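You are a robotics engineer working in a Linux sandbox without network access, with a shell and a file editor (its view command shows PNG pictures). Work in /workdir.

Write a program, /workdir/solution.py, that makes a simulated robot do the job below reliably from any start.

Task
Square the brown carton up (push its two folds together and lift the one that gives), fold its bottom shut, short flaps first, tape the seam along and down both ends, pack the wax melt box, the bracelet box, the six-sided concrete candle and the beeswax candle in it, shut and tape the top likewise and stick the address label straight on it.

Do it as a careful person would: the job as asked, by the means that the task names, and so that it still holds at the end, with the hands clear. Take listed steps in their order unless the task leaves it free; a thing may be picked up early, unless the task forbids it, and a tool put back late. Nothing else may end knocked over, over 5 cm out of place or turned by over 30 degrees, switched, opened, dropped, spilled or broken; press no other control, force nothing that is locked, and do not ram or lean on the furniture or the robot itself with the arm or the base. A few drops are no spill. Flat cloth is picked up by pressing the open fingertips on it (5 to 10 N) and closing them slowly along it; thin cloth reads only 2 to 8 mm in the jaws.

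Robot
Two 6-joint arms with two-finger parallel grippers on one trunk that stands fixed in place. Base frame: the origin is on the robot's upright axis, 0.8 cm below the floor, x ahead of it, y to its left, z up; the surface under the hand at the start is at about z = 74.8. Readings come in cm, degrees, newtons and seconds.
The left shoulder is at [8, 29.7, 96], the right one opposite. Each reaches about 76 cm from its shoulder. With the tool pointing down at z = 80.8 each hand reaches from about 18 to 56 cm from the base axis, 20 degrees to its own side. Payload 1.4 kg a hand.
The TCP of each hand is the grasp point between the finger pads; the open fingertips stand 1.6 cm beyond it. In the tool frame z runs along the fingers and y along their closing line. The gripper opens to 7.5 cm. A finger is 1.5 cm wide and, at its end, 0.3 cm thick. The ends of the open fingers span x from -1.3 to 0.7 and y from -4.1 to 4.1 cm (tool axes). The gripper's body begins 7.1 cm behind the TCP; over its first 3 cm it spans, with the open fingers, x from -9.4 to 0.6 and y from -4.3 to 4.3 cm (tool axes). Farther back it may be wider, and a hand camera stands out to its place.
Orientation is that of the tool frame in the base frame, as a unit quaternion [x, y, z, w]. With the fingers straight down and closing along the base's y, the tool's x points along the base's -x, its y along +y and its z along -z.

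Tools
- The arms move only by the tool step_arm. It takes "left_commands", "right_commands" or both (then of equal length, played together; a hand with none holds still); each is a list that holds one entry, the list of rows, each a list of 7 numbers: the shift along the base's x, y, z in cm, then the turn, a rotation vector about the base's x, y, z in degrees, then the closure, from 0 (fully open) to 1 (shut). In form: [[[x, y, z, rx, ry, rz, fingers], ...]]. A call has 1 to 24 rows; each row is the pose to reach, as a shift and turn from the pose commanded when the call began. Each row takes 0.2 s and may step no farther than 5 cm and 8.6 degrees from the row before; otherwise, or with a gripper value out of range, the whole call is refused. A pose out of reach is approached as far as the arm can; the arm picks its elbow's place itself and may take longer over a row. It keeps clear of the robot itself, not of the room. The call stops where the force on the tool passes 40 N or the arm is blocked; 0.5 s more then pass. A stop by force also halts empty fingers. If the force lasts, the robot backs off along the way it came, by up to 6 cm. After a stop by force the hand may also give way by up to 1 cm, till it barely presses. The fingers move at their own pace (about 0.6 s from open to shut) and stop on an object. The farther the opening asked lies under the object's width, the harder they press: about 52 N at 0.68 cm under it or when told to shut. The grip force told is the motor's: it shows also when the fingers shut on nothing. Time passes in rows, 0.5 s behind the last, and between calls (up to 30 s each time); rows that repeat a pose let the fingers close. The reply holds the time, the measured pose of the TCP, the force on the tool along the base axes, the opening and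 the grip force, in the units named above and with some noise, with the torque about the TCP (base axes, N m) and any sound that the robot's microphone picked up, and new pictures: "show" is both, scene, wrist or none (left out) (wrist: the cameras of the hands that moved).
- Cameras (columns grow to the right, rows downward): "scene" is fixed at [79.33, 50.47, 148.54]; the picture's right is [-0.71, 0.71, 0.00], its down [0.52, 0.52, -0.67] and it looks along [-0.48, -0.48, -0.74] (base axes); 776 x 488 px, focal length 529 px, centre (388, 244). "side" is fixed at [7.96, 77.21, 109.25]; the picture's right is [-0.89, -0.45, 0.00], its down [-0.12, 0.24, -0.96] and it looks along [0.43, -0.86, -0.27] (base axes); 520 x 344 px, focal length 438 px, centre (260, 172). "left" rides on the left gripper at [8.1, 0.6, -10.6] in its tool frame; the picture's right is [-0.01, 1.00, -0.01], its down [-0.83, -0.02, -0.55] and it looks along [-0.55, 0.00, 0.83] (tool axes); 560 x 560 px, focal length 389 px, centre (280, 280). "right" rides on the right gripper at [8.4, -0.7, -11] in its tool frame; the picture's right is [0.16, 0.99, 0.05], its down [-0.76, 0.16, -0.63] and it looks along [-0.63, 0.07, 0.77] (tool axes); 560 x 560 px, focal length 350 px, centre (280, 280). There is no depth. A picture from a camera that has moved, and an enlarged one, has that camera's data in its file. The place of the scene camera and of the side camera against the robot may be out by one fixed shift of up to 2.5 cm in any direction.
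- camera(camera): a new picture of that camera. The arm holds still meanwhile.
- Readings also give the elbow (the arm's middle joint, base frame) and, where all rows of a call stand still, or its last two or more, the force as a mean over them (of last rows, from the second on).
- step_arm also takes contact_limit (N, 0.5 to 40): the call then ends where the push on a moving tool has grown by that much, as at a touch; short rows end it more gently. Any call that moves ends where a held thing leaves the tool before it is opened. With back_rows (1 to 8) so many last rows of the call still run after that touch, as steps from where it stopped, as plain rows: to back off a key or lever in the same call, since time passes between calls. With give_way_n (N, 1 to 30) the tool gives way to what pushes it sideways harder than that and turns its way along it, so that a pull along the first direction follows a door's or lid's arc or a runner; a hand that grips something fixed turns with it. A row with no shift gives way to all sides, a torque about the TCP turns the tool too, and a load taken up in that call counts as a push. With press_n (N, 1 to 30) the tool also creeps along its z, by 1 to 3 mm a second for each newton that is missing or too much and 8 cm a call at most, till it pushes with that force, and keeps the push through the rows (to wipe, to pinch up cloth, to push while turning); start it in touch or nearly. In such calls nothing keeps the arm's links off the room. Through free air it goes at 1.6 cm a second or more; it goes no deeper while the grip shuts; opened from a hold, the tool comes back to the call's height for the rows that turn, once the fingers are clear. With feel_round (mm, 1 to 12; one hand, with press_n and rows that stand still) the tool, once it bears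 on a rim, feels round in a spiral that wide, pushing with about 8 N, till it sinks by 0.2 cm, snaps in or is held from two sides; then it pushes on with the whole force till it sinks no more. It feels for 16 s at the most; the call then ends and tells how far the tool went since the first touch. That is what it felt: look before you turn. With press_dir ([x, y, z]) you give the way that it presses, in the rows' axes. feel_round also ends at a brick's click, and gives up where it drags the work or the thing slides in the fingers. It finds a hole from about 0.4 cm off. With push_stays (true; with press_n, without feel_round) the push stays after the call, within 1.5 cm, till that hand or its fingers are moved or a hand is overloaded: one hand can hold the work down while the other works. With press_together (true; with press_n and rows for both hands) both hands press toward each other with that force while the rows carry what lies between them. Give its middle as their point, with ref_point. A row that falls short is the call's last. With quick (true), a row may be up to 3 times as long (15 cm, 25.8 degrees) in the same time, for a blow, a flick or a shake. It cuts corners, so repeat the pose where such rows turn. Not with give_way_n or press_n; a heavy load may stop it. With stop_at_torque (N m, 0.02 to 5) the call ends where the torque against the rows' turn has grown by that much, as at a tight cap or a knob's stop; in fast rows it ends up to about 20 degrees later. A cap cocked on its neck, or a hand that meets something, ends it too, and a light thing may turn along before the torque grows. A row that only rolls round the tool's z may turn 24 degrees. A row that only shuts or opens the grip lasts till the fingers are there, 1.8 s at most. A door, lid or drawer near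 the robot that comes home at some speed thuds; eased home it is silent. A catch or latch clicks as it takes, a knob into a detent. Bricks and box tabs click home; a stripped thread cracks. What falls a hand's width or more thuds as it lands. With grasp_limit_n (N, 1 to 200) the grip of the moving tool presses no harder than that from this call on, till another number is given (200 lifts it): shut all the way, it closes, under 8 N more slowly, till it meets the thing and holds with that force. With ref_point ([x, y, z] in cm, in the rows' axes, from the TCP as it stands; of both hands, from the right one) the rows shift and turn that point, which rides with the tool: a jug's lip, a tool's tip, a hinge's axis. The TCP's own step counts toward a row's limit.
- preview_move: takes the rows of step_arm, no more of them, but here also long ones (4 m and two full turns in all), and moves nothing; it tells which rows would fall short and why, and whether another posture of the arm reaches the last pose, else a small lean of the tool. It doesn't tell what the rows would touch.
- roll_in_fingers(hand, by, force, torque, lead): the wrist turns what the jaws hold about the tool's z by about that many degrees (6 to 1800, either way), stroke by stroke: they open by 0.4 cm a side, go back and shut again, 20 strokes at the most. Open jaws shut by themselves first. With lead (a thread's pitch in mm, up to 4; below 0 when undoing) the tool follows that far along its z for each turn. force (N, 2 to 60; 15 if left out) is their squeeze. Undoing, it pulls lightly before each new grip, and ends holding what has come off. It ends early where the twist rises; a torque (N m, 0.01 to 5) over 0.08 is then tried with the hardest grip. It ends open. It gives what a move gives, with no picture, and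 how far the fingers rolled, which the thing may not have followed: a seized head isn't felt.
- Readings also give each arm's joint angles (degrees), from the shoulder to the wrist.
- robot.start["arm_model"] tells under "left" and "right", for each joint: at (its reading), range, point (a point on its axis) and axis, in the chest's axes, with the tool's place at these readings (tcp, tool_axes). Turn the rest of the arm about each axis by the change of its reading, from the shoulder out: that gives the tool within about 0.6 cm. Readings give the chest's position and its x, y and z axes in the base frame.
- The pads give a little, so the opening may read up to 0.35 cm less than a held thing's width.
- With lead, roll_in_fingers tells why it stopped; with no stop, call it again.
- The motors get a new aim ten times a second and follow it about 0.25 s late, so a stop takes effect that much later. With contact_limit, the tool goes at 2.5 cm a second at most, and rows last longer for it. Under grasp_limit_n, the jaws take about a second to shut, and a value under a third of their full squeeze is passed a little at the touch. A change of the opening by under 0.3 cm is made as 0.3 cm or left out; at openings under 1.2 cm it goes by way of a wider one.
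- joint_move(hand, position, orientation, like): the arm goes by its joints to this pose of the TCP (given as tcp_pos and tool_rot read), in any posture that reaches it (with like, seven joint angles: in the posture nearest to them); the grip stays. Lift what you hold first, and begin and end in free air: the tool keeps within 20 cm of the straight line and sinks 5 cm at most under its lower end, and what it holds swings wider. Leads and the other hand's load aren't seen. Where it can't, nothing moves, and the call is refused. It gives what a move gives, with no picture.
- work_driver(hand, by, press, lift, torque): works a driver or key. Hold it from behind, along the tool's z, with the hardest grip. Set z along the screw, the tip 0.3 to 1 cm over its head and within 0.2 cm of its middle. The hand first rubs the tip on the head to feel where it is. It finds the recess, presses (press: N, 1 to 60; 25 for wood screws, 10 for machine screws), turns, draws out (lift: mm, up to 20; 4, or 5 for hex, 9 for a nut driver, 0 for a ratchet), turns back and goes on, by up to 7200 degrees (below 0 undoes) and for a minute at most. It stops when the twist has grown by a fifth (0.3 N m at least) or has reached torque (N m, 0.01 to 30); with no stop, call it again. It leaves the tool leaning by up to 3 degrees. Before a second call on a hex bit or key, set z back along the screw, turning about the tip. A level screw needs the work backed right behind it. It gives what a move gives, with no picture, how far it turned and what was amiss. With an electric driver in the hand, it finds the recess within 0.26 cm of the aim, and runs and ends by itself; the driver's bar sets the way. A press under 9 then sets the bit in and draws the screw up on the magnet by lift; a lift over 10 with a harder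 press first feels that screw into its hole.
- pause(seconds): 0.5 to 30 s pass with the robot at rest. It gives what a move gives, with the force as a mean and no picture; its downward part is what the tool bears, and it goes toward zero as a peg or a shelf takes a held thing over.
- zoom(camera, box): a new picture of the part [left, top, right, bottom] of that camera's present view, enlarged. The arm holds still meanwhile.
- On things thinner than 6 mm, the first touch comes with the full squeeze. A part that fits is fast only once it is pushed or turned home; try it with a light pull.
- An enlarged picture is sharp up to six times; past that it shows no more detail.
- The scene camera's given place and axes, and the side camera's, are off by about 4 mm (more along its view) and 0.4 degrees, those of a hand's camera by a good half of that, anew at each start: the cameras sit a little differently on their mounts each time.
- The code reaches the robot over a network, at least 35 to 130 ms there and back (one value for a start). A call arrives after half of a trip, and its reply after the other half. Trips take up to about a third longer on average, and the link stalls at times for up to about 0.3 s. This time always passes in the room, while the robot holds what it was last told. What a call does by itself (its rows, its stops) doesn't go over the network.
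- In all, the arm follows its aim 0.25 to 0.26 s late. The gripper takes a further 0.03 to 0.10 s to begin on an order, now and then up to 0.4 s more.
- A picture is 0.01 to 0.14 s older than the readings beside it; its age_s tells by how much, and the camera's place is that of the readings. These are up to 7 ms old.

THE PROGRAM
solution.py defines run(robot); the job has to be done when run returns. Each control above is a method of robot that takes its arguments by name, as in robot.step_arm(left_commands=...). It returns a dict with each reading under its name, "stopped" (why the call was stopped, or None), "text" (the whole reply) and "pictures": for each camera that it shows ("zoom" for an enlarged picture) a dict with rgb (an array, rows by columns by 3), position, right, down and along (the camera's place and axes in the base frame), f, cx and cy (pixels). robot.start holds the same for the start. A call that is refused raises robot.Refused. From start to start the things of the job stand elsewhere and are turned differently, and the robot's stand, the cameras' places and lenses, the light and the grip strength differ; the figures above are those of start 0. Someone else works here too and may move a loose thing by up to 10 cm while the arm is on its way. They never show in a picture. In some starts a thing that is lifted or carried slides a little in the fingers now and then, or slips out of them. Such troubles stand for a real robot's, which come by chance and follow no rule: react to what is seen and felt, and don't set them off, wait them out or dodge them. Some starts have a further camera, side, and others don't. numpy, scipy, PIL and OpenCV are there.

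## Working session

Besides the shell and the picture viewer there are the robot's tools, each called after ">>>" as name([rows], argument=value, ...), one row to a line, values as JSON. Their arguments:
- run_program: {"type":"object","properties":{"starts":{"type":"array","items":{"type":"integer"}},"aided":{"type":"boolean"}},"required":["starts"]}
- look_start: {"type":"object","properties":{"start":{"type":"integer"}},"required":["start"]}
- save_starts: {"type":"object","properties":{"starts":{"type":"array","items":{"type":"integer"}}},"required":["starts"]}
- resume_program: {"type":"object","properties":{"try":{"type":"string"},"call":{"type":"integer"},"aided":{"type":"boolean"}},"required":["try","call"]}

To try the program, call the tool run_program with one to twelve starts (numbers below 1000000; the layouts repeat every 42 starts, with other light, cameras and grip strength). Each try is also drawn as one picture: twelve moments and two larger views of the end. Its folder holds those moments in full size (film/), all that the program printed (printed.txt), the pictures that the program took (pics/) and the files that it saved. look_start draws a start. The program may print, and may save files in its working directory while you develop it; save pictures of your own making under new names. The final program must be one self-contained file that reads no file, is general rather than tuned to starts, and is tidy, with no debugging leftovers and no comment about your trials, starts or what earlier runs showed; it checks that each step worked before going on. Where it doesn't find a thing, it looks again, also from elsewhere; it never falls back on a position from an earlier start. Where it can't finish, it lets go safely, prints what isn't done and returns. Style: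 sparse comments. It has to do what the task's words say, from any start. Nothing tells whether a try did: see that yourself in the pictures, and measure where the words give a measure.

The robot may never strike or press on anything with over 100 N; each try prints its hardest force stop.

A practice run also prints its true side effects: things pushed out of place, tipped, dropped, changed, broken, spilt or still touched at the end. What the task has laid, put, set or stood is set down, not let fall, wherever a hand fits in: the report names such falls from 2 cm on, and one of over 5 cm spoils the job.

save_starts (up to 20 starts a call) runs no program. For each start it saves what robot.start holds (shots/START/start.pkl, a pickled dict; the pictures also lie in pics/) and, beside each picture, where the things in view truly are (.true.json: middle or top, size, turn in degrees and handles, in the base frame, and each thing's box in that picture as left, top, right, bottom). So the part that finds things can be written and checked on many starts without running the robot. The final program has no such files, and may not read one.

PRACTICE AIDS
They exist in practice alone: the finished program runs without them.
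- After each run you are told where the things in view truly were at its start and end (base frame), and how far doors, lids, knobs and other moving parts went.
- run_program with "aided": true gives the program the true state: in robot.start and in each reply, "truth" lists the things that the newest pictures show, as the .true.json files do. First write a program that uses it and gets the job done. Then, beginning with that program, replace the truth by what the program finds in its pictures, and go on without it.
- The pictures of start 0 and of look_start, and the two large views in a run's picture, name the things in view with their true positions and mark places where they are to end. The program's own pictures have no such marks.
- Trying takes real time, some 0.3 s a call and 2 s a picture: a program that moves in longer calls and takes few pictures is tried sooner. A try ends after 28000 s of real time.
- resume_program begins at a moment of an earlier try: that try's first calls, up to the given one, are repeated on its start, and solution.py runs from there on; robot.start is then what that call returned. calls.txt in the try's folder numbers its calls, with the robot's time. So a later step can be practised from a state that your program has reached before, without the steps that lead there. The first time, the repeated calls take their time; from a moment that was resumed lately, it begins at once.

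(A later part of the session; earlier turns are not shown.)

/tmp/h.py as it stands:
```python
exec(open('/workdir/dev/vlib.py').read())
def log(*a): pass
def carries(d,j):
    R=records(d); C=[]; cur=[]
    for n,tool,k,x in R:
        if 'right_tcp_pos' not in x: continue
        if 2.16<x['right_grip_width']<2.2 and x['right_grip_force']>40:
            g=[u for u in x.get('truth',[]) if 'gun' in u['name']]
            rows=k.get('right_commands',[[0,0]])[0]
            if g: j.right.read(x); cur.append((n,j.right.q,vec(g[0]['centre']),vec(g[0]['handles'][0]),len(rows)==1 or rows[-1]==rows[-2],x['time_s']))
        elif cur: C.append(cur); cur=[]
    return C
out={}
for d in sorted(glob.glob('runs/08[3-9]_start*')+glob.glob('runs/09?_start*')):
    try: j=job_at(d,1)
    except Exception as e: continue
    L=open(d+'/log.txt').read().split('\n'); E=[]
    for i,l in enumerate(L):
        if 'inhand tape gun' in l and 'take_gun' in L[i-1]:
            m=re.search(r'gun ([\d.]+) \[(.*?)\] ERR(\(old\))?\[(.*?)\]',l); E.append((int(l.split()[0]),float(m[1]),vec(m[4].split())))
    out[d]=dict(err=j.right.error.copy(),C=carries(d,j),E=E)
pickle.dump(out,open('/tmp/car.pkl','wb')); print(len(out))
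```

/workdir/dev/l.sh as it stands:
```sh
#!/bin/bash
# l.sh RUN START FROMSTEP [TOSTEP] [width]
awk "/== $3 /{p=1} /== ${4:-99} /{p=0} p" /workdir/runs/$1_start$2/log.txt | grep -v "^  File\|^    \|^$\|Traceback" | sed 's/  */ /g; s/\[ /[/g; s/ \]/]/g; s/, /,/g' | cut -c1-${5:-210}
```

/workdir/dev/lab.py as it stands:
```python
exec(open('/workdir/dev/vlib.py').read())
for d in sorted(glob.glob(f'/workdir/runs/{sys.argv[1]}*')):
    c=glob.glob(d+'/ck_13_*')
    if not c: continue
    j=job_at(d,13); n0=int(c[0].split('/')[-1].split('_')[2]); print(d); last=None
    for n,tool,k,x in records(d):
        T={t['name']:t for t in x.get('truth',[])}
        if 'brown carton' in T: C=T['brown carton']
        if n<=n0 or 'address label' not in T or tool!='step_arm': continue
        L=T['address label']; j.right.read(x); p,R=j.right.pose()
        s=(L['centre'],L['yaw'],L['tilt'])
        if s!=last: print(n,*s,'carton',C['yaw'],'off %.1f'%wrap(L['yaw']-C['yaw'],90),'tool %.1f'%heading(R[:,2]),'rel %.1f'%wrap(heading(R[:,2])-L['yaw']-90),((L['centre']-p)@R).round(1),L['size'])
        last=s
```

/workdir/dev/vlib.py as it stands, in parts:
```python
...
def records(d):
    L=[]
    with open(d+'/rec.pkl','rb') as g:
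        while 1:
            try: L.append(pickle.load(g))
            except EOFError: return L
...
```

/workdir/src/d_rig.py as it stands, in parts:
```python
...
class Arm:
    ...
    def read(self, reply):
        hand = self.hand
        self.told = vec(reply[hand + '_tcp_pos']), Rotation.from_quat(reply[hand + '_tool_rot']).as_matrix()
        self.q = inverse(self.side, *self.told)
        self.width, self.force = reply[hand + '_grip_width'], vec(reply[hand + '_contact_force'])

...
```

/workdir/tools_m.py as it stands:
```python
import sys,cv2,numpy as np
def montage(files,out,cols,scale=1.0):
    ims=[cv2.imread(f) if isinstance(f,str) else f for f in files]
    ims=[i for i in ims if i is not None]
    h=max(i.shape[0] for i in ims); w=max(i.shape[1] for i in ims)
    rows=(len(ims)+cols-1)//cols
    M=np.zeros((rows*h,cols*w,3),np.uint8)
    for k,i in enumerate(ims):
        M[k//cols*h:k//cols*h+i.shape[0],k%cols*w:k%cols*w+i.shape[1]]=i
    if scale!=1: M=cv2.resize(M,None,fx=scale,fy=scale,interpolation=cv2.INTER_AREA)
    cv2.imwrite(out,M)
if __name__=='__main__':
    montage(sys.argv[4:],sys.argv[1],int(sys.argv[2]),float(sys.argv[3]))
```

```bash
cd /workdir && wc -l src/*.py && dev/l.sh 104 194 15 17 200 | head -120
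```

```text
   148 src/a_geo.py
   268 src/b_vis.py
   102 src/c_models.py
   350 src/d_rig.py
   274 src/e_survey.py
   265 src/f_goods.py
   486 src/g_carton.py
   233 src/h_tape.py
   257 src/i_pack.py
   103 src/y_run.py
  2486 total
615 1254s == 15 label
616 1257s look:866 R[49.7 -40.7 89.] F[-7 3 0] w4.99 m21 C[43.4,5.0,80.2] y35 t90 w90/- B-,-,90,- T90,90,90,90 
618 1257s see label 0.48 [53.61 -44.38 82.17 -15.1] ERR[-4.5 1.1 -0.] 19
618 1257s label 0.18922286288610385 50.0 12.0 1.0 2.8 [14. 11. 11. 11. 8. 11.] [4. 4. 4. 0.74 3.39 4.]
619 1262s take_label:2325 R[45.6 -46.8 82.6] F[-2 4 4] w1.97 m11 C[43.4,5.0,80.2] y35 t90 w90/- B-,-,90,- T90,90,90,90 
620 1264s take_label:2327 R[48.7 -44.5 82.1] F[-1 -1 3] w1.97 m14 C[43.4,5.0,80.2] y35 t90 w90/- B-,-,90,- T90,90,90,90 
621 1266s take_label:2328 R[48.7 -44.4 82.] F[1 -3 -1] w0.00 m14 C[43.4,5.0,80.2] y35 t90 w90/- B-,-,90,- T90,90,90,90 
622 1266s take_label:2330 R[48.8 -44.5 82.] F[-3 2 3] w1.99 m14 C[43.4,5.0,80.2] y35 t90 w90/- B-,-,90,- T90,90,90,90 
623 1268s take_label:2331 R[45.7 -46.8 82.3] F[2 0 -4] w1.99 m11 C[43.4,5.0,80.2] y35 t90 w90/- B-,-,90,- T90,90,90,90 
623 1268s !!TROUBLE the label is not in the fingers
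624 1271s withdraw:2418 R[43.3 -48.5 88.5] F[2 0 -3] w1.99 m9 C[43.4,5.0,80.2] y35 t90 w90/- B-,-,90,- T90,90,90,90 
625 1272s look:866 L[41.9 9.1 98.] F[1 0 -2] w0.00 m30 C[43.4,5.0,80.2] y35 t90 w90/- B-,-,90,- T90,90,90,90 
627 1275s look:866 R[42.1 -12.5 95.4] F[4 -1 -3] w1.99 m11 C[43.4,5.0,80.2] y35 t90 w90/90 B90,-,-,90 T90,90,90,90 
629 1275s watch 0.51 [47.5 -1.3 74.6 34.8 89.2 90. 90. 90. 90. 90.] ERR[-0.2 0.1 0.1] -0 C[43.4,5.0,80.2] y35 t90 w90/90 B90,-,-,90 T90,90,90,90
630 1278s look:866 R[45.9 -44.4 91.4] F[-2 0 -3] w1.99 m24 C[43.4,5.0,80.2] y35 t90 w90/- B-,-,90,- T90,90,90,90 
632 1278s see label 0.48 [53.63 -44.46 82.26 -14.94] ERR[-4.5 1. 0.1] 19
632 1278s label 0.14113340164640853 45.0 12.0 1.0 2.8 [18. 13. 14. 15. 10. 15.] [4. 4. 4. 0.79 3.36 4.]
633 1283s take_label:2325 R[45.5 -46.7 82.8] F[-2 3 4] w2.50 m13 C[43.4,5.0,80.2] y35 t90 w90/- B-,-,90,- T90,90,90,90 
634 1284s take_label:2327 R[48.7 -44.6 82.1] F[-3 2 4] w2.50 m18 C[43.4,5.0,80.2] y35 t90 w90/- B-,-,90,- T90,90,90,90 
635 1286s take_label:2328 R[48.9 -44.7 82.] F[0 -2 2] w0.00 m18 C[43.4,5.0,80.2] y35 t90 w90/- B-,-,90,- T90,90,90,90 
636 1288s take_label:2330 R[48.9 -44.7 82.] F[1 -1 -3] w2.50 m18 C[43.4,5.0,80.2] y35 t90 w90/- B-,-,90,- T90,90,90,90 
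637 1289s take_label:2331 R[45.7 -46.8 82.6] F[4 -2 -5] w2.50 m13 C[43.4,5.0,80.2] y35 t90 w90/- B-,-,90,- T90,90,90,90 
637 1289s !!TROUBLE the label is not in the fingers
638 1292s withdraw:2418 R[43.7 -46.9 89.6] F[4 -4 -3] w2.50 m13 C[43.4,5.0,80.2] y35 t90 w90/- B-,-,90,- T90,90,90,90 
639 1293s look:866 L[43.9 5. 97.3] F[-6 5 -4] w0.00 m23 C[43.4,5.0,80.2] y35 t90 w90/90 B-,-,-,- T90,90,90,90 
641 1296s look:866 R[40. -14.1 94.6] F[4 -2 -3] w2.50 m13 C[43.4,5.0,80.2] y35 t90 w90/90 B90,-,90,- T90,90,90,90 
643 1296s watch 0.48 [47.6 -1. 74.6 34.9 89.2 90. 90. 90. 90. 90.] ERR[-0.1 0.3 0.1] -0 C[43.4,5.0,80.2] y35 t90 w90/90 B90,-,90,- T90,90,90,90
644 1299s look:866 R[47.2 -45.2 87.5] F[-2 3 1] w2.50 m12 C[43.4,5.0,80.2] y35 t90 w90/- B-,-,90,- T90,90,90,90 
646 1299s see label 0.45 [53.6 -44.46 82.31 -14.83] ERR[-4.5 1. 0.1] 19
647 1303s look:866 R[31.7 -56.8 90.8] F[0 6 2] w2.50 m17 C[43.4,5.0,80.2] y35 t90 w90/90 B-,-,90,- T90,90,90,90 
649 1305s look:866 R[50.5 -54.1 92.1] F[-5 7 1] w2.50 m20 C[43.4,5.0,80.2] y35 t90 w90/- B-,-,90,- T90,90,90,90 
651 1308s look:866 R[34.4 -42.5 88.8] F[1 -3 -3] w2.50 m18 C[43.4,5.0,80.2] y35 t90 w90/90 B-,-,90,- T90,90,90,90 
653 1310s look:866 R[51.8 -38.5 92.6] F[-5 4 2] w2.50 m14 C[43.4,5.0,80.2] y35 t90 w90/- B-,-,90,- T90,90,90,90 
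655 1314s look:866 R[37.7 -45. 89.4] F[6 -3 0] w2.50 m18 C[43.4,5.0,80.2] y35 t90 w90/- B-,-,90,- T90,90,90,90 
657 1316s look:866 R[53.5 -45.9 92.1] F[0 -1 2] w2.50 m19 C[43.4,5.0,80.2] y35 t90 w90/- B-,-,90,- T90,90,90,90 
659 1319s look:866 R[37.1 -25.8 94.4] F[4 -1 2] w2.50 m13 C[43.4,5.0,80.2] y35 t90 w90/90 B-,-,90,- T90,90,90,90 
661 1321s look:866 R[49.9 -28. 90.6] F[-6 1 0] w2.50 m19 C[43.4,5.0,80.2] y35 t90 w90/90 B-,-,-,- T90,90,90,90 
663 1326s look:866 R[33.9 -37.9 92.1] F[2 -1 -1] w2.50 m19 C[43.4,5.0,80.2] y35 t90 w90/90 B-,-,90,- T90,90,90,90 
665 1328s look:866 R[51.9 -39.1 92.8] F[-8 3 -1] w2.50 m21 C[43.4,5.0,80.2] y35 t90 w90/- B-,-,90,- T90,90,90,90 
667 1331s look:866 R[40.1 -17.4 90.4] F[8 3 1] w2.50 m20 C[43.4,5.0,80.2] y35 t90 w90/90 B90,-,-,90 T90,90,90,90 
669 1334s look:866 R[55.6 -12.7 90.] F[-10 -1 0] w2.50 m23 C[43.4,5.0,80.2] y35 t90 w90/90 B90,-,-,90 T90,90,90,90 
671 1339s look:866 R[40.6 -36.7 93.2] F[5 -2 0] w2.50 m31 C[43.4,5.0,80.2] y35 t90 w90/- B-,-,90,- T90,90,90,90 
673 1341s look:866 R[57.4 -41. 92.1] F[-9 5 -1] w2.50 m32 C[43.4,5.0,80.2] y35 t90 w90/- B-,-,90,- T90,90,90,90 
675 1344s look:866 R[40.3 -28. 92.] F[2 0 -1] w2.50 m9 C[43.4,5.0,80.2] y35 t90 w90/90 B-,-,90,- T90,90,90,90 
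677 1347s look:866 R[52.4 -17.8 94.2] F[-4 0 1] w2.50 m12 C[43.4,5.0,80.2] y35 t90 w90/90 B-,-,90,90 T90,90,90,90 
679 1352s look:866 R[41.7 -42.8 92.8] F[6 -3 1] w2.50 m17 C[43.4,5.0,80.2] y35 t90 w90/- B-,-,90,- T90,90,90,90 
681 1354s look:866 R[55.8 -39.5 90.8] F[-6 2 0] w2.50 m22 C[43.4,5.0,80.2] y35 t90 w90/- B-,-,90,- T90,90,90,90 
683 1358s look:866 R[38.3 -29.2 92.1] F[3 -1 -2] w2.50 m9 C[43.4,5.0,80.2] y35 t90 w90/90 B-,-,90,- T90,90,90,90 
685 1361s look:866 R[56.3 -17.6 94.2] F[4 0 1] w2.50 m11 C[43.4,5.0,80.2] y35 t90 w90/90 B-,-,90,90 T90,90,90,90 
687 1366s look:866 R[38.3 -32.9 88.] F[6 0 0] w2.50 m15 C[43.4,5.0,80.2] y35 t90 w90/90 B-,-,90,- T90,90,90,90 
689 1367s look:866 R[52.8 -39.7 88.7] F[2 0 2] w2.50 m35 C[43.4,5.0,80.2] y35 t90 w90/- B-,-,90,- T90,90,90,90 
691 1370s look:866 R[32.7 -15.7 90.9] F[5 2 1] w2.50 m31 C[43.4,5.0,80.2] y35 t90 w90/90 B90,-,90,- T90,90,90,90 
693 1373s look:866 R[53.5 -20.5 90.1] F[-6 1 1] w2.50 m23 C[43.4,5.0,80.2] y35 t90 w90/90 B-,-,90,90 T90,90,90,90 
694 1373s !!TROUBLE the label was not found
695 1376s look:866 L[45.6 7.4 98.9] F[-8 6 -5] w0.00 m13 C[43.4,5.0,80.2] y35 t90 w90/90 B90,-,-,90 T90,90,90,90 
697 1379s look:866 R[40. -7.5 95.6] F[2 1 -1] w2.50 m23 C[43.4,5.0,80.2] y35 t90 w90/90 B90,-,-,90 T90,90,90,90 
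699 1379s watch 0.5 [47.5 -1.2 74.6 35. 89.2 90. 90. 90. 90. 90.] ERR[-0.2 0.2 0.1] 0 C[43.4,5.0,80.2] y35 t90 w90/90 B90,-,-,90 T90,90,90,90
700 1381s look:866 R[48.1 -24.9 92.2] F[-6 1 -2] w2.50 m27 C[43.4,5.0,80.2] y35 t90 w90/90 B-,-,90,- T90,90,90,90 
702 1381s see label 0.28 [52.89 -41.9 82.28 -26.02] ERR[-5.2 3.6 0.1] 8
703 1385s look:866 R[39.1 -27. 92.4] F[5 0 0] w2.50 m28 C[43.4,5.0,80.2] y35 t90 w90/90 B-,-,90,- T90,90,90,90 
705 1387s look:866 R[52.5 -33.3 91.7] F[-7 2 -1] w2.50 m25 C[43.4,5.0,80.2] y35 t90 w90/- B-,-,90,- T90,90,90,90 
707 1389s look:866 R[37.5 -15.2 91.9] F[5 1 0] w2.50 m27 C[43.4,5.0,80.2] y35 t90 w90/90 B90,-,-,90 T90,90,90,90 
709 1391s look:866 R[51.3 -13.9 87.2] F[-7 -3 -1] w2.50 m28 C[43.4,5.0,80.2] y35 t90 w90/90 B90,-,-,90 T90,90,90,90 
711 1395s look:866 R[35.4 -24.5 93.8] F[5 2 1] w2.50 m17 C[43.4,5.0,80.2] y35 t90 w90/90 B-,-,90,- T90,90,90,90 
713 1397s look:866 R[47.1 -34.8 93.7] F[1 0 2] w2.50 m23 C[43.4,5.0,80.2] y35 t90 w90/- B-,-,90,- T90,90,90,90 
715 1400s look:866 R[36.6 -25.5 91.4] F[1 1 1] w2.50 m31 C[43.4,5.0,80.2] y35 t90 w90/90 B-,-,90,- T90,90,90,90 
717 1402s look:866 R[48.8 -21.5 95.4] F[-3 0 0] w2.50 m38 C[43.4,5.0,80.2] y35 t90 w90/90 B-,-,90,- T90,90,90,90 
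718 1402s label 0.52 [53.59 -44.48 82.27 -15.1] ERR[-4.5 1. 0.1] 19
719 1406s look:866 R[46.6 -42. 91.5] F[-4 3 0] w2.50 m37 C[43.4,5.0,80.2] y35 t90 w90/- B-,-,90,- T90,90,90,90 
720 1406s see label 0.48 [53.63 -44.47 82.33 -14.8] ERR[-4.5 1. 0.1] 19
720 1406s label 0.2034867027972216 40.0 16.0 1.0 2.8 [24. 20. 21. 20. 13. 20.] [4. 4. 4. 0.83 3.45 4.]
721 1409s take_label:2325 R[45.4 -46.6 82.9] F[-2 1 3] w3.50 m20 C[43.4,5.0,80.2] y35 t90 w90/- B-,-,90,- T90,90,90,90 
722 1411s take_label:2327 R[48.8 -44.7 82.] F[-4 1 4] w3.50 m24 C[43.4,5.0,80.2] y35 t90 w90/- B-,-,90,- T90,90,90,90 
723 1413s take_label:2328 R[48.9 -44.8 82.] F[-2 1 3] w0.00 m24 C[43.4,5.0,80.2] y35 t90 w90/- B-,-,90,- T90,90,90,90 
724 1415s take_label:2330 R[48.8 -44.9 82.] F[0 -1 3] w3.50 m24 C[43.4,5.0,80.2] y35 t90 w90/- B-,-,90,- T90,90,90,90 
725 1416s take_label:2331 R[45.6 -46.7 82.8] F[4 -1 -5] w3.50 m20 C[43.4,5.0,80.2] y35 t90 w90/- B-,-,90,- T90,90,90,90 
725 1416s !!TROUBLE the label is not in the fingers
726 1419s withdraw:2418 R[43.4 -46.2 90.4] F[3 -4 -3] w3.50 m19 C[43.4,5.0,80.2] y35 t90 w90/- B-,-,90,- T90,90,90,90 
727 1420s look:866 L[42.3 8.7 101.] F[4 -3 4] w0.00 m19 C[43.4,5.0,80.2] y35 t90 w90/- B-,-,90,- T90,90,90,90 
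729 1423s look:866 R[41. -13.8 97.7] F[1 0 -4] w3.50 m19 C[43.4,5.0,80.2] y35 t90 w90/90 B90,-,-,90 T90,90,90,90 
731 1423s watch 0.52 [47.5 -1.1 74.6 34.9 89.2 90. 90. 90. 90. 90.] ERR[-0.2 0.2 0.1] -0 C[43.4,5.0,80.2] y35 t90 w90/90 B90,-,-,90 T90,90,90,90
732 1426s look:866 R[46.7 -40.6 90.8] F[3 -1 -1] w3.50 m24 C[43.4,5.0,80.2] y35 t90 w90/- B-,-,90,- T90,90,90,90 
734 1426s see label 0.54 [53.65 -44.37 82.33 -15.15] ERR[-4.5 1.1 0.1] 19
734 1426s label 0.20123252017743792 55.0 12.0 1.0 2.8 [11. 9. 9. 7. 8. 7.] [4. 4. 4. 0.67 3.38 4.]
735 1431s take_label:2325 R[45.7 -46.9 82.9] F[0 1 4] w3.50 m9 C[43.4,5.0,80.2] y35 t90 w90/- B-,-,90,- T90,90,90,90 
736 1433s take_label:2327 R[48.6 -44.3 82.4] F[-1 -2 2] w3.50 m11 C[43.4,5.0,80.2] y35 t90 w90/- B-,-,90,- T90,90,90,90 
737 1435s take_label:2328 R[48.7 -44.4 82.1] F[-4 4 4] w0.00 m11 C[43.4,5.0,80.2] y35 t90 w90/- B-,-,90,- T90,90,90,90 
738 1436s take_label:2330 R[48.5 -44.3 82.1] F[0 -2 -1] w3.50 m11 C[43.4,5.0,80.2] y35 t90 w90/- B-,-,90,- T90,90,90,90 
739 1438s take_label:2331 R[45.8 -47. 82.8] F[-1 4 1] w3.50 m9 C[43.4,5.0,80.2] y35 t90 w90/- B-,-,90,- T90,90,90,90 
739 1438s !!TROUBLE the label is not in the fingers
740 1440s withdraw:2418 R[43.6 -48.9 89.3] F[0 3 1] w3.50 m9 C[43.4,5.0,80.2] y35 t90 w90/- B-,-,90,- T90,90,90,90 
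741 1442s look:866 L[42.1 10.6 103.] F[0 0 -4] w0.00 m15 C[43.4,5.0,80.2] y35 t90 w90/- B-,-,90,- T90,90,90,90 
743 1445s look:866 R[39.8 -9.6 95.7] F[-3 0 -2] w3.50 m12 C[43.4,5.0,80.2] y35 t90 w90/90 B90,-,90,90 T90,90,90,90 
745 1445s watch 0.52 [47.5 -1. 74.6 35. 89.2 90. 90. 90. 90. 90.] ERR[-0.2 0.3 0.1] -0 C[43.4,5.0,80.2] y35 t90 w90/90 B90,-,90,90 T90,90,90,90
746 1448s look:866 R[45.7 -41.9 91.] F[-6 5 -1] w3.50 m40 C[43.4,5.0,80.2] y35 t90 w90/- B-,-,90,- T90,90,90,90 
748 1448s see label 0.52 [53.55 -44.41 82.33 -15.08] ERR[-4.6 1.1 0.1] 19
748 1448s label 0.09052747382350063 45.0 16.0 1.0 2.8 [20. 17. 18. 15. 10. 15.] [4. 4. 4. 0.79 3.36 4.]
749 1452s take_label:2325 R[45.4 -46.6 83.] F[-2 4 3] w3.50 m17 C[43.4,5.0,80.2] y35 t90 w90/- B-,-,90,- T90,90,90,90 
750 1454s take_label:2327 R[48.6 -44.5 82.] F[-5 1 4] w3.50 m20 C[43.4,5.0,80.2] y35 t90 w90/- B-,-,90,- T90,90,90,90 
751 1457s take_label:2328 R[48.7 -44.7 82.1] F[0 0 2] w0.00 m20 C[43.4,5.0,80.2] y35 t90 w90/- B-,-,90,- T90,90,90,90 
752 1458s take_label:2330 R[48.7 -44.7 82.1] F[-2 1 2] w3.50 m20 C[43.4,5.0,80.2] y35 t90 w90/- B-,-,90,- T90,90,90,90 
753 1460s take_label:2331 R[45.6 -46.8 82.8] F[3 -2 -5] w3.50 m17 C[43.4,5.0,80.2] y35 t90 w90/- B-,-,90,- T90,90,90,90 
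753 1460s !!TROUBLE the label is not in the fingers
<run_path>.Failed: the label is not in the fingers
754 1462s withdraw:2418 R[43.6 -49.7 90.1] F[1 1 -4] w3.50 m15 C[43.4,5.0,80.2] y35 t90 w90/- B-,-,90,- T90,90,90,90 
755 1466s stand_by:813 L[25. 46. 101.] F[3 1 2] w0.00 m16 C[43.4,5.0,80.2] y35 t90 w90/90 B-,-,-,- T-,-,-,- 
756 1468s stand_by:813 R[28. -42.4 101.2] F[3 -1 2] w3.50 m22 C[43.4,5.0,80.2] y35 t90 w90/- B-,-,-,- T90,-,-,- 
```

```bash
cd /workdir && cat /tmp/lab.py; python3 /tmp/lab.py 104 194 0 640 | awk 'NR%1==0' | cut -c1-160 | uniq -f 3 | head -70
```

```text
import sys
exec(open('/workdir/dev/vlib.py').read())
d='/workdir/runs/%s_start%s'%(sys.argv[1],sys.argv[2]); a,b=int(sys.argv[3]),int(sys.argv[4])
for n,tool,k,x in records(d):
    if a<=n<=b:
        T={t['name']:t for t in x.get('truth',[])}
        L=T.get('address label')
        R=Rotation.from_quat(x['right_tool_rot']).as_matrix() if 'right_tool_rot' in x else None
        print(n,tool,x.get('right_tcp_pos'),x.get('right_grip_width'), None if R is None else round(float(heading(R[:,2])),1), x.get('right_joint angles'), L and (L['centre'],L['yaw'],L.get('size'),L.get('tilt')))
1 step_arm [26.84, -42.12, 102.47] 7.49 -30.4 [-30.1, -18.7, 0.0, 110.6, 63.8, 90.2, 0.4] ([53.5, -44.6, 82.2], -105.0, [7.6, 11.4, 0.0], 0)
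2 step_arm [26.92, -42.18, 102.47] 7.49 -30.5 [-30.1, -18.8, 0.0, 110.7, 63.4, 90.2, 0.4] ([53.5, -44.6, 82.2], -105.0, [7.6, 11.4, 0.0], 0)
3 camera None None None None ([53.5, -44.6, 82.2], -105.0, [7.6, 11.4, 0.0], 0)
4 step_arm [26.92, -42.18, 102.47] 7.49 -30.5 [-30.1, -18.8, 0.0, 110.7, 63.4, 90.2, 0.4] ([53.5, -44.6, 82.2], -105.0, [7.6, 11.4, 0.0], 0)
5 camera None None None None ([53.5, -44.6, 82.2], -105.0, [7.6, 11.4, 0.0], 0)
6 step_arm [26.92, -42.17, 102.47] 7.49 -30.5 [-30.1, -18.8, 0.0, 110.7, 63.4, 90.2, 0.4] ([53.5, -44.6, 82.2], -105.0, [7.6, 11.4, 0.0], 0)
7 camera None None None None ([53.5, -44.6, 82.2], -105.0, [7.6, 11.4, 0.0], 0)
8 step_arm [26.92, -42.18, 102.47] 7.49 -30.5 [-30.1, -18.8, 0.0, 110.7, 63.4, 90.2, 0.4] ([53.5, -44.6, 82.2], -105.0, [7.6, 11.4, 0.0], 0)
10 camera None None None None ([53.5, -44.6, 82.2], -105.0, [7.6, 11.4, 0.0], 0)
11 step_arm [26.92, -42.18, 102.47] 7.49 -30.5 [-30.1, -18.8, 0.0, 110.7, 63.4, 90.2, 0.4] ([53.5, -44.6, 82.2], -105.0, [7.6, 11.4, 0.0], 0)
12 camera None None None None ([53.5, -44.6, 82.2], -105.0, [7.6, 11.4, 0.0], 0)
13 step_arm [26.93, -42.18, 102.47] 7.49 -30.5 [-30.1, -18.8, 0.0, 110.7, 63.4, 90.2, 0.4] ([53.5, -44.6, 82.2], -105.0, [7.6, 11.4, 0.0], 0)
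14 camera None None None None ([53.5, -44.6, 82.2], -105.0, [7.6, 11.4, 0.0], 0)
15 step_arm [26.93, -42.18, 102.47] 7.49 -30.5 [-30.1, -18.8, 0.0, 110.7, 63.4, 90.2, 0.4] ([53.5, -44.6, 82.2], -105.0, [7.6, 11.4, 0.0], 0)
16 camera None None None None ([53.5, -44.6, 82.2], -105.0, [7.6, 11.4, 0.0], 0)
17 step_arm [26.93, -42.18, 102.47] 7.49 -30.5 [-30.1, -18.8, 0.0, 110.7, 63.4, 90.2, 0.4] ([53.5, -44.6, 82.2], -105.0, [7.6, 11.4, 0.0], 0)
18 camera None None None None ([53.5, -44.6, 82.2], -105.0, [7.6, 11.4, 0.0], 0)
19 step_arm [26.93, -42.18, 102.47] 7.49 -30.5 [-30.1, -18.8, 0.0, 110.7, 63.4, 90.2, 0.4] ([53.5, -44.6, 82.2], -105.0, [7.6, 11.4, 0.0], 0)
20 step_arm [34.14, -13.17, 100.2] 7.49 100.6 [12.8, 15.7, 0.0, 88.8, 74.2, 61.3, 34.0] ([53.5, -44.6, 82.2], -105.0, [7.6, 11.4, 0.0], 0)
21 camera None None None None ([53.5, -44.6, 82.2], -105.0, [7.6, 11.4, 0.0], 0)
22 step_arm [32.02, -5.28, 96.81] 7.49 -14.8 [64.9, 16.6, 0.0, 101.4, 52.7, 132.3, -35.7] ([53.5, -44.6, 82.2], -105.0, [7.6, 11.4, 0.0], 0)
23 camera None None None None ([53.5, -44.6, 82.2], -105.0, [7.6, 11.4, 0.0], 0)
24 step_arm [36.29, -7.83, 93.89] 7.49 17.0 [53.8, -3.4, 0.0, 142.1, -1.9, 117.1, -104.5] ([53.5, -44.6, 82.2], -105.0, [7.6, 11.4, 0.0], 0)
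25 camera None None None None ([53.5, -44.6, 82.2], -105.0, [7.6, 11.4, 0.0], 0)
26 step_arm [32.43, 0.45, 103.42] 7.49 72.1 [30.5, -5.2, 0.0, 124.4, 2.9, 53.0, 53.1] ([53.5, -44.6, 82.2], -105.0, [7.6, 11.4, 0.0], 0)
27 step_arm [35.68, -8.89, 92.8] 7.49 76.0 [12.5, 6.5, 0.0, 131.3, 16.8, 49.2, 94.6] ([53.5, -44.6, 82.2], -105.0, [7.6, 11.4, 0.0], 0)
28 camera None None None None ([53.5, -44.6, 82.2], -105.0, [7.6, 11.4, 0.0], 0)
29 step_arm [37.73, 2.46, 91.14] 7.49 35.8 [40.2, 42.3, 0.0, 62.3, 73.4, 90.2, 81.2] ([53.5, -44.6, 82.2], -105.0, [7.6, 11.4, 0.0], 0)
30 camera None None None None ([53.5, -44.6, 82.2], -105.0, [7.6, 11.4, 0.0], 0)
31 step_arm [48.58, -4.75, 92.1] 7.49 6.9 [36.8, 51.6, 0.0, 44.3, 78.3, 93.4, -78.4] ([53.5, -44.6, 82.2], -105.0, [7.6, 11.4, 0.0], 0)
32 camera None None None None ([53.5, -44.6, 82.2], -105.0, [7.6, 11.4, 0.0], 0)
33 step_arm [48.32, -32.04, 98.25] 7.49 -31.1 [5.8, 26.8, 0.0, 72.6, 70.3, 97.6, -72.0] ([53.5, -44.6, 82.2], -105.0, [7.6, 11.4, 0.0], 0)
34 camera None None None None ([53.5, -44.6, 82.2], -105.0, [7.6, 11.4, 0.0], 0)
35 step_arm [47.23, -34.9, 98.11] 7.49 -82.4 [14.8, 31.4, 0.0, 84.0, 72.4, 137.5, -93.4] ([53.5, -44.6, 82.2], -105.0, [7.6, 11.4, 0.0], 0)
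36 camera None None None None ([53.5, -44.6, 82.2], -105.0, [7.6, 11.4, 0.0], 0)
37 step_arm [26.77, -42.18, 102.42] 7.49 -30.6 [-30.0, -18.8, 0.0, 110.8, 63.7, 90.3, -0.9] ([53.5, -44.6, 82.2], -105.0, [7.6, 11.4, 0.0], 0)
38 zoom None None None None ([53.5, -44.6, 82.2], -105.0, [7.6, 11.4, 0.0], 0)
42 pause [26.84, -42.15, 102.39] 7.49 -30.7 [-29.9, -18.7, 0.0, 110.9, 63.5, 90.3, -0.7] ([53.5, -44.6, 82.2], -105.0, [7.6, 11.4, 0.0], 0)
43 step_arm [26.85, -42.15, 102.39] 7.49 -30.2 [-29.9, -18.8, 0.0, 110.9, 63.5, 90.2, -0.7] ([53.5, -44.6, 82.2], -105.0, [7.6, 11.4, 0.0], 0)
44 camera None None None None ([53.5, -44.6, 82.2], -105.0, [7.6, 11.4, 0.0], 0)
46 step_arm [26.85, -42.15, 102.39] 7.49 -30.2 [-30.0, -18.8, 0.0, 110.9, 63.5, 90.2, -0.7] ([53.5, -44.6, 82.2], -105.0, [7.6, 11.4, 0.0], 0)
47 camera None None None None ([53.5, -44.6, 82.2], -105.0, [7.6, 11.4, 0.0], 0)
48 step_arm [26.85, -42.15, 102.39] 7.49 -30.2 [-29.9, -18.8, 0.0, 110.9, 63.5, 90.2, -0.7] ([53.5, -44.6, 82.2], -105.0, [7.6, 11.4, 0.0], 0)
49 camera None None None None ([53.5, -44.6, 82.2], -105.0, [7.6, 11.4, 0.0], 0)
50 step_arm [26.85, -42.15, 102.39] 7.49 -30.2 [-30.0, -18.8, 0.0, 110.9, 63.5, 90.2, -0.7] ([53.5, -44.6, 82.2], -105.0, [7.6, 11.4, 0.0], 0)
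52 step_arm [26.86, -42.15, 102.39] 7.49 -30.2 [-29.9, -18.8, 0.0, 110.9, 63.5, 90.2, -0.7] ([53.5, -44.6, 82.2], -105.0, [7.6, 11.4, 0.0], 0)
53 camera None None None None ([53.5, -44.6, 82.2], -105.0, [7.6, 11.4, 0.0], 0)
54 step_arm [26.86, -42.15, 102.39] 7.49 -30.2 [-29.9, -18.8, 0.0, 110.9, 63.5, 90.2, -0.7] ([53.5, -44.6, 82.2], -105.0, [7.6, 11.4, 0.0], 0)
55 step_arm [26.86, -42.15, 102.39] 7.49 -30.2 [-30.0, -18.8, 0.0, 110.9, 63.5, 90.2, -0.7] ([53.5, -44.6, 82.2], -105.0, [7.6, 11.4, 0.0], 0)
57 step_arm [26.85, -42.15, 102.39] 7.49 -30.2 [-29.9, -18.8, 0.0, 110.9, 63.5, 90.2, -0.7] ([53.5, -44.6, 82.2], -105.0, [7.6, 11.4, 0.0], 0)
58 camera None None None None ([53.5, -44.6, 82.2], -105.0, [7.6, 11.4, 0.0], 0)
60 step_arm [26.86, -42.15, 102.39] 7.49 -30.2 [-30.0, -18.8, 0.0, 110.9, 63.5, 90.2, -0.7] ([53.5, -44.6, 82.2], -105.0, [7.6, 11.4, 0.0], 0)
61 step_arm [26.86, -42.15, 102.39] 7.49 -30.2 [-29.9, -18.8, 0.0, 110.9, 63.5, 90.2, -0.7] ([53.5, -44.6, 82.2], -105.0, [7.6, 11.4, 0.0], 0)
62 step_arm [26.86, -42.15, 102.39] 7.49 -30.2 [-30.0, -18.8, 0.0, 110.9, 63.5, 90.2, -0.7] ([53.5, -44.6, 82.2], -105.0, [7.6, 11.4, 0.0], 0)
63 camera None None None None ([53.5, -44.6, 82.2], -105.0, [7.6, 11.4, 0.0], 0)
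65 step_arm [26.86, -42.15, 102.39] 7.49 -30.2 [-30.0, -18.8, 0.0, 110.9, 63.5, 90.2, -0.7] ([53.5, -44.6, 82.2], -105.0, [7.6, 11.4, 0.0], 0)
68 camera None None None None ([53.5, -44.6, 82.2], -105.0, [7.6, 11.4, 0.0], 0)
70 step_arm [26.86, -42.15, 102.39] 7.49 -30.2 [-30.0, -18.8, 0.0, 110.9, 63.4, 90.2, -0.7] ([53.5, -44.6, 82.2], -105.0, [7.6, 11.4, 0.0], 0)
71 step_arm [26.86, -42.15, 102.39] 7.49 -30.2 [-29.9, -18.8, 0.0, 110.9, 63.4, 90.2, -0.7] ([53.5, -44.6, 82.2], -105.0, [7.6, 11.4, 0.0], 0)
72 step_arm [26.86, -42.15, 102.39] 7.49 -30.2 [-30.0, -18.8, 0.0, 110.9, 63.4, 90.2, -0.7] ([53.5, -44.6, 82.2], -105.0, [7.6, 11.4, 0.0], 0)
73 camera None None None None ([53.5, -44.6, 82.2], -105.0, [7.6, 11.4, 0.0], 0)
75 step_arm [26.86, -42.15, 102.39] 7.49 -30.2 [-30.0, -18.8, 0.0, 110.9, 63.4, 90.2, -0.7] ([53.5, -44.6, 82.2], -105.0, [7.6, 11.4, 0.0], 0)
78 camera None None None None ([53.5, -44.6, 82.2], -105.0, [7.6, 11.4, 0.0], 0)
80 step_arm [26.86, -42.15, 102.39] 7.49 -30.2 [-30.0, -18.8, 0.0, 110.9, 63.4, 90.2, -0.7] ([53.5, -44.6, 82.2], -105.0, [7.6, 11.4, 0.0], 0)
82 step_arm [26.86, -42.15, 102.39] 7.49 -30.2 [-29.9, -18.8, 0.0, 110.9, 63.4, 90.2, -0.7] ([53.5, -44.6, 82.2], -105.0, [7.6, 11.4, 0.0], 0)
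83 camera None None None None ([53.5, -44.6, 82.2], -105.0, [7.6, 11.4, 0.0], 0)
85 step_arm [26.86, -42.15, 102.39] 7.49 -30.2 [-30.0, -18.8, 0.0, 110.9, 63.4, 90.2, -0.7] ([53.5, -44.6, 82.2], -105.0, [7.6, 11.4, 0.0], 0)
86 step_arm [26.86, -42.15, 102.39] 7.49 -30.2 [-30.0, -18.8, 0.0, 110.9, 63.4, 90.2, -0.6] ([53.5, -44.6, 82.2], -105.0, [7.6, 11.4, 0.0], 0)
87 step_arm [26.86, -42.15, 102.39] 7.49 -30.2 [-30.0, -18.8, 0.0, 110.9, 63.4, 90.2, -0.7] ([53.5, -44.6, 82.2], -105.0, [7.6, 11.4, 0.0], 0)
88 camera None None None None ([53.5, -44.6, 82.2], -105.0, [7.6, 11.4, 0.0], 0)Traceback (most recent call last):
  File "/tmp/lab.py", line 9, in <module>
    print(n,tool,x.get('right_tcp_pos'),x.get('right_grip_width'), None if R is None else round(float(heading(R[:,2])),1), x.get('right_joint angles'), L and (L['centre'],L['yaw'],L.get('size'),L.get('tilt')))
    ~~~~~^^^^^^^^^^^^^^^^^^^^^^^^^^^^^^^^^^^^^^^^^^^^^^^^^^^^^^^^^^^^^^^^^^^^^^^^^^^^^^^^^^^^^^^^^^^^^^^^^^^^^^^^^^^^^^^^^^^^^^^^^^^^^^^^^^^^^^^^^^^^^^^^^^^^^^^^^^^^^^^^^^^^^^^^^^^^^^^^^^^^^^^^^^^^^^^^^^^^^^^^
BrokenPipeError: [Errno 32] Broken pipe
```

```bash
cd /workdir && cat src/i_pack.py | sed -n 95,257p; cat src/c_models.py | sed -n 60,102p
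```

```text
        slots = np.c_[ideal + np.c_[x * np.sign(ideal[0]), y, 0 * x], way - rolls[k]]
        leans = lean[:, None] * toward(rolls[k])
        down = canted(good, grasp_on(good, tilts[g], rolls[k], 0, alongs[g]), leans)
        sites = self.carton.site_of(slots)
        q = postures(arm, sites, [above(down, height) for height in (0, 4, 8, 12)])
        cost = picks.min(1)[g] + abs(y) / 4 + alongs[g] / 10 + abs(tilts[g]) / 100 + abs(lean) / 25
        cost += 2 * lack(self.room_for(good, sites, dots(self.screens(good, self.carton))), 1.8) if tall else abs(x)
        best, flaw = self.rig.choose({arm: q}, cost, 1.3, opening=good.width + .6, shape=self.screens(good), alone=True)
        g, k = g[best], k[best]
        log('pack', good.name, slots[best], 'flaw %.1f pick %.1f' % (flaw, picks[g, k]), margin(q[best]).round(), self.rig.gap(arm, q[best], good.width + .6, self.screens(good), True), tilts[g], alongs[g], cants[k], lean[best], self.room_for(good, sites[best], dots(self.screens(good, self.carton))).round(1))
        if picks[g, k] + flaw > 3 and not good.restaged or picks[g, k] > HOPELESS:
            return self.restage(good)
        return (*(grasp_on(good, tilts[g], rolls[k], cant, alongs[g]) for cant in (cants[k], 0)), leans[best], slots[best])

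    def follow_carton(self):
        for good in self.goods:
            if good.packed is not None:
                good.x[:4] = self.carton.site_of(good.packed)

    def pack_one(self, good):
        carton, arm = self.carton, self.left
        _, grasp, lean, slot = self.pick(good, lambda: self.plan_packing(good))
        leaned, flaps = canted(good, grasp, lean), carton.x[5:]
        for _ in range(3):
            before = carton.x
            self.go(arm, carton.site_of(slot), above(leaned, OVER_FLAPS - slot[2]), .7)
            self.watch()
            carton.x[5:] = flaps
            if norm((carton.x - before)[:2]) < 1:
                break
        self.play(carton.site_of(slot), {arm: [above(leaned, 12.5 - slot[2])]}, 1.5)
        grasp = canted(good, self.in_hand(good, grasp), lean)
        found = fit(standing_carton, carton.x, STANDING_SPREAD, [self.rig.view(arm)], .8, slack=.3)
        log('refine', found.evidence, found.x - carton.x, miss(carton, found.x))
        if found.evidence > .35:
            carton.x = np.r_[found.x[:5], flaps]
        self.follow_carton()
        self.lower_into_slot(good, grasp, slot)

    def lower_into_slot(self, good, grasp, slot):
        """The low goods are drawn up to the end walls, to leave room for the tall one."""
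        carton, arm = self.carton, self.left
        site, hover, low = carton.site_of(slot), above(grasp, 11.5 - slot[2]), above(grasp, .25)
        self.play(site, {arm: [hover]})
        track = self.settle(arm, site, hover)
        self.play(track, {arm: [low]}, contact_limit=22)
        log('lag', (arm.point(PAD) - seen_from_base(site, low).point) @ spin(carton.x[3]))
        if self.short_of(arm, site, low) > .8:
            self.play(track, {arm: [hover]}, 1.5)
            raise Failed(f'the {good.name} does not get down to its place')
        tuck = np.r_[.5 * np.sign(slot[0]) * toward(carton.x[3]), 0] * (good.height < good.length)
        self.play(track + tuck, {arm: [low]})
        self.release(good, site + tuck, good.width + 1)
        good.packed = carton.slot_of(good.x)
        self.play(track, {arm: [hover]}, 1.5)
        close_view = self.rig.view(arm)
        self.play(track, {arm: [above(grasp, OVER_FLAPS - slot[2] - grasp.point[2])]}, 2)
        if not self.recognise(good, [close_view, self.rig.look(arm, good.middle, 30, 75)], 3):
            raise Failed(f'the {good.name} is not where it was set down')
        good.packed = carton.slot_of(good.x)
        log('packed', good.packed, slot)

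    def pack(self):
        self.clear_long_flaps(15)
        self.rig.stand_by(self.right)
        for good in self.goods:
            good.restaged &= self.rig.attempt < 2
            if good.packed is None:
                self.pack_one(good)
        self.things = [thing for thing in self.things if thing not in self.goods]

    def fold_top_short_flaps(self):
        self.watch(*self.rig.arms)
        self.clear_long_flaps()
        if not any(self.bend_short_flaps(angle, 8) > 48 for angle in (100, 106, 110)):
            raise Failed('the short flaps do not stay folded')

    def plan_label(self, top):
        """The grasp on the label, and the aim that lays it."""
        arm, carton = self.right, self.carton
        azimuth, dip, flip, height = grid(range(-50, 61, 5), (8, 12, 16, 22), (1, -1), (1.6, 2.2, 2.8, 3.4))
        grasp, lay = pinch_label(azimuth, dip, flip), lay_label(azimuth, flip, top, height)
        q = np.concatenate([postures(arm, self.feeder.x, [grasp, above(grasp, 0, 4), above(grasp, 8, 3)]),
                            postures(arm, carton.x, [lay, above(lay, 0, 7), above(lay, 6)])], 1)
        gaps = self.rig.gap(arm, q, 1.2, carton.shape, True)
        cost = (abs(azimuth - 25) / 60 + abs(dip - 12) / 12 + abs(height - 2) / 2
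                + lack(gaps[:, :3].min(1), 1.5) + lack(gaps[:, 3:].min(1), .7))
        best, flaw = self.rig.choose({arm: q}, cost, 1.5, opening=2, shape=self.obstacles(self.feeder, carton), alone=True)
        log('label', flaw, azimuth[best], dip[best], flip[best], height[best], margin(q[best]).round(), gaps[best])
        return one_of(grasp, best), one_of(lay, best)

    def plan_pressing(self, top):
        """How the left fingers get at the label while the right ones hold it."""
        tilt, azimuth, roll = grid(range(20, 66, 5), range(-140, -19, 10), range(-60, 61, 20))
        R = leaning(tilt, azimuth, azimuth + roll)
        q = postures(self.left, self.carton.x, [press_label(top, R, x, z) for x, z in ((3, 5), (0, 2), (0, 0))])
        best, flaw = self.rig.choose({self.left: q}, abs(tilt - 35) / 80 + abs(roll) / 120, 1.5, opening=0,
                                     shape=self.obstacles(self.carton))
        log('press', flaw, tilt[best], azimuth[best], roll[best], margin(q[best]).round())
        return partial(press_label, top, R[best])

    def take_label(self, grasp):
        arm, site = self.right, self.feeder.x
        ready = above(grasp, 0, 4)._replace(grip=closure(2 + self.rig.attempt / 2))
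        self.go(arm, site, ready)
        track = self.settle(arm, site, ready)
        self.play(track, {arm: [grasp]})
        self.rig.grip(arm, 1, 20)
        if arm.width < LABEL_IN_JAWS:
            self.rig.grip(arm, ready.grip)
            self.play(track, {arm: [ready]})
            raise Failed('the label is not in the fingers')
        self.play(track, {arm: [above(grasp, 2, 1)]}, .5)
        self.play(track, {arm: [above(grasp, 8, 3)]})
        arm.carry(upright([cuboid(-4, 5.7, -3.8, 3.8, 4, 8)], site))

    def label(self):
        rig, left, right = self.rig, self.left, self.right
        top = rim_height(self.carton.x) + BOARD
        if not len(right.load) or right.width < LABEL_IN_JAWS:
            right.let_go()
            self.find(right, self.feeder)
            grasp, self.laying = self.plan_label(top)
            self.take_label(grasp)
        self.watch(left)
        rig.stand_by(left)
        site, lay = self.carton.x, self.laying
        self.go(right, site, above(lay, 6), .6)
        track = self.settle(right, site, above(lay, 6))
        self.play(track, {right: [lay]}, .6)
        right.let_go()
        press = self.plan_pressing(top)
        self.go(left, site, press(3.4, 5))
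        self.play(site, {left: [press(3.4, 0), press(3.4, 0, 9)]}, .7, rest=4)
        away = unit((lay.point - press(3.4, 0).point) * (X + Y))
        self.play(track, {right: [lay._replace(grip=.85)]}, rest=4)
        self.play(track, {right: [lay._replace(point=lay.point + far * away - low * Z) for far, low in ((3.5, .7), (6.5, 0))]}, .6)
        self.play(site, {left: [press(3.4, 2), press(0, 2), press(0, 0), press(0, 0, 8)]}, .7)
        self.play(site, {left: [press(0, 2), press(-4, 2), press(-4, 0), press(-4, 0, 8), press(-4, 5)]}, .7)
        rig.stand_by(right)
        self.find_label()

    def find_label(self):
        """Where the label lies on the carton."""
        views = self.watch(*self.rig.arms)
        spot = self.carton.site_of(np.r_[LABEL_SPOT + (rim_height(self.carton.x) + BOARD) * Z, 0])
        found = best_fit(label_shape, search(label_shape, spot, 5, range(-24, 25, 8), views), (1, 1, 0, 5), views)
        log('stuck', found.evidence, (found.x[:3] - self.carton.x[:3]) @ spin(spot[3]), found.x[3] - spot[3])
        if found.evidence < SURE:
            raise Failed('the label is not on the carton')
        return found.x

    def smooth_label(self):
        site, arm = self.find_label(), self.left
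        self.rig.stand_by(self.right)
        R = self.plan_pressing(site[2] - self.level)(0, 0).R
        spots = [vec(x, y, 0) for y in (1.8, -1.8) for x in np.sign(y) * vec(4.3, 0, -4.3)]
        self.go(arm, site, Aim(spots[0] + 4 * Z, R, 1))
        self.play(site, {arm: [Aim(spot + up * Z, R, 1, -down * Z) for spot in spots
                               for up, down in ((1.5, 0), (0, 0), (0, 10), (0, 10), (0, 10), (1.5, 0))]})
        self.rig.stand_by(arm)
        if abs(site[3] - self.carton.x[3]) > 6:
            print('The label is not quite straight.')


def tumbling_carton(x):
    return upright([tumbled(solid, x[4]) for solid in carton_panels(90, [90] * 4, [0] * 4)], x)


def label_shape(x):
    return upright([cuboid(-5.7, 5.7, -3.8, 3.8, -.03, 0), cuboid(4.25, 5.7, -3.8, 3.8, 0, .01)], x)


def feeder_shape(x):
    return upright([cuboid(-2.4, 8.3, -5.87, 5.87, -7.4, -.25)], x) + label_shape(x)


def table_shape(x):
    return upright([cuboid(0, TABLE_DEPTH, -TABLE_WIDTH / 2, TABLE_WIDTH / 2, -.05, 0)], x)


def furniture_shape(x):
    """The table, and the room that the instruction card at its back may take."""
    return upright([cuboid(0, TABLE_DEPTH, -TABLE_WIDTH / 2, TABLE_WIDTH / 2, -20, 0),
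                    prism(vec([45, -40, 0], [68, -40, 0], [68, -40, 29], [58, -40, 29]), 80 * Y)], x)


def box_parts(length, width, height):
    a, b = length / 2, width / 2
    return [cuboid(-a, a, -b, b, 0, height), cuboid(-.88 * a, .88 * a, -.82 * b, .82 * b, height, height + .01)]


def hex_parts(length, width, height):
    return [column(0, 0, length / 2, 0, height, 6), column(0, 0, .415 * width, height, height + .01, 6)]


def pillar_parts(_, width, height):
    return [column(0, 0, width / 2, 0, height, 16)]


GUN_PARTS = [column(3.7, .87, 5.36, -2.45, 2.35, 24), column(3.7, .87, 3.68, 2.4, 2.45, 20),
             column(3.7, .87, 1.5, 2.7, 2.75, 10), column(*ROLLER[:2], ROLLER_RADIUS, -2.4, 2.5, 10),
             cuboid(-15.1, -2.3, -2.9, -.92, -1.58, 1.25)]
SIDE_PLATE = prism(vec((-3.55, 2.1, -2.9), (-3.55, -3.4, -2.9), (15.45, -4.9, -2.9), (6.85, 2.1, -2.9)), .2 * Z)
HANDLE_END = prism(vec([vec(-14.87, -1.9 + .55 * np.sign(cos(a)), 1.05 * np.sign(sin(a))) + .45 * vec(0, cos(a), sin(a))
                        for a in np.add.outer(range(0, 360, 90), (1, 45, 89)).flat]), -.09 * X)
```

```bash
cd /workdir && cat > /tmp/lab2.py <<'E'
import sys
exec(open('/workdir/dev/vlib.py').read())
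d='/workdir/runs/%s_start%s'%(sys.argv[1],sys.argv[2])
last=None; lastn=0
for n,tool,k,x in records(d):
    T={t['name']:t for t in x.get('truth',[])}
    L=T.get('address label')
    if L:
        cur=(L['centre'],L['yaw'],L.get('tilt'))
        if cur!=last: print(lastn,'->',n,tool,x.get('right_tcp_pos'),x.get('right_grip_width'),cur)
        last=cur; lastn=n
E
python3 /tmp/lab2.py 104 194 | head -20; python3 /tmp/lab2.py 104 202 | head -12
```

```text
0 -> 1 step_arm [26.84, -42.12, 102.47] 7.49 ([53.5, -44.6, 82.2], -105.0, 0)
257 -> 258 step_arm [53.58, -9.05, 106.96] 2.18 ([58.1, -45.5, 82.2], -124.0, 0)
0 -> 1 step_arm [26.92, -42.2, 102.28] 7.49 ([65.8, -39.2, 82.2], -84.0, 0)
613 -> 614 step_arm [61.21, -41.66, 83.01] 0.12 ([65.9, -39.2, 82.9], -84.0, 0)
614 -> 615 step_arm [60.57, -42.16, 84.63] 0.04 ([65.2, -39.3, 83.6], -81.0, 12)
615 -> 616 step_arm [58.99, -43.45, 91.01] 0.04 ([63.0, -41.2, 87.8], -82.0, 36)
619 -> 620 step_arm [58.97, -43.43, 91.01] 0.04 ([63.0, -41.2, 87.8], -81.0, 36)
620 -> 621 step_arm [44.97, -8.39, 93.97] 0.04 ([46.9, -3.5, 91.3], -52.0, 33)
621 -> 622 step_arm [45.5, -8.5, 94.53] 0.04 ([47.4, -3.5, 92.0], -52.0, 33)
622 -> 623 step_arm [45.68, -8.58, 88.93] 0.04 ([48.0, -3.4, 87.4], -53.0, 20)
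623 -> 624 step_arm [45.7, -8.59, 88.94] 0.04 ([48.1, -3.4, 87.5], -53.0, 20)
624 -> 625 step_arm [45.73, -8.59, 88.87] 0.04 ([47.9, -3.5, 87.4], -52.0, 38)
625 -> 626 step_arm [45.69, -8.59, 88.96] 1.13 ([47.8, -3.6, 87.2], -52.0, 34)
626 -> 627 step_arm [41.84, -13.55, 88.73] 1.13 ([47.6, -3.8, 86.6], -52.0, 17)
```

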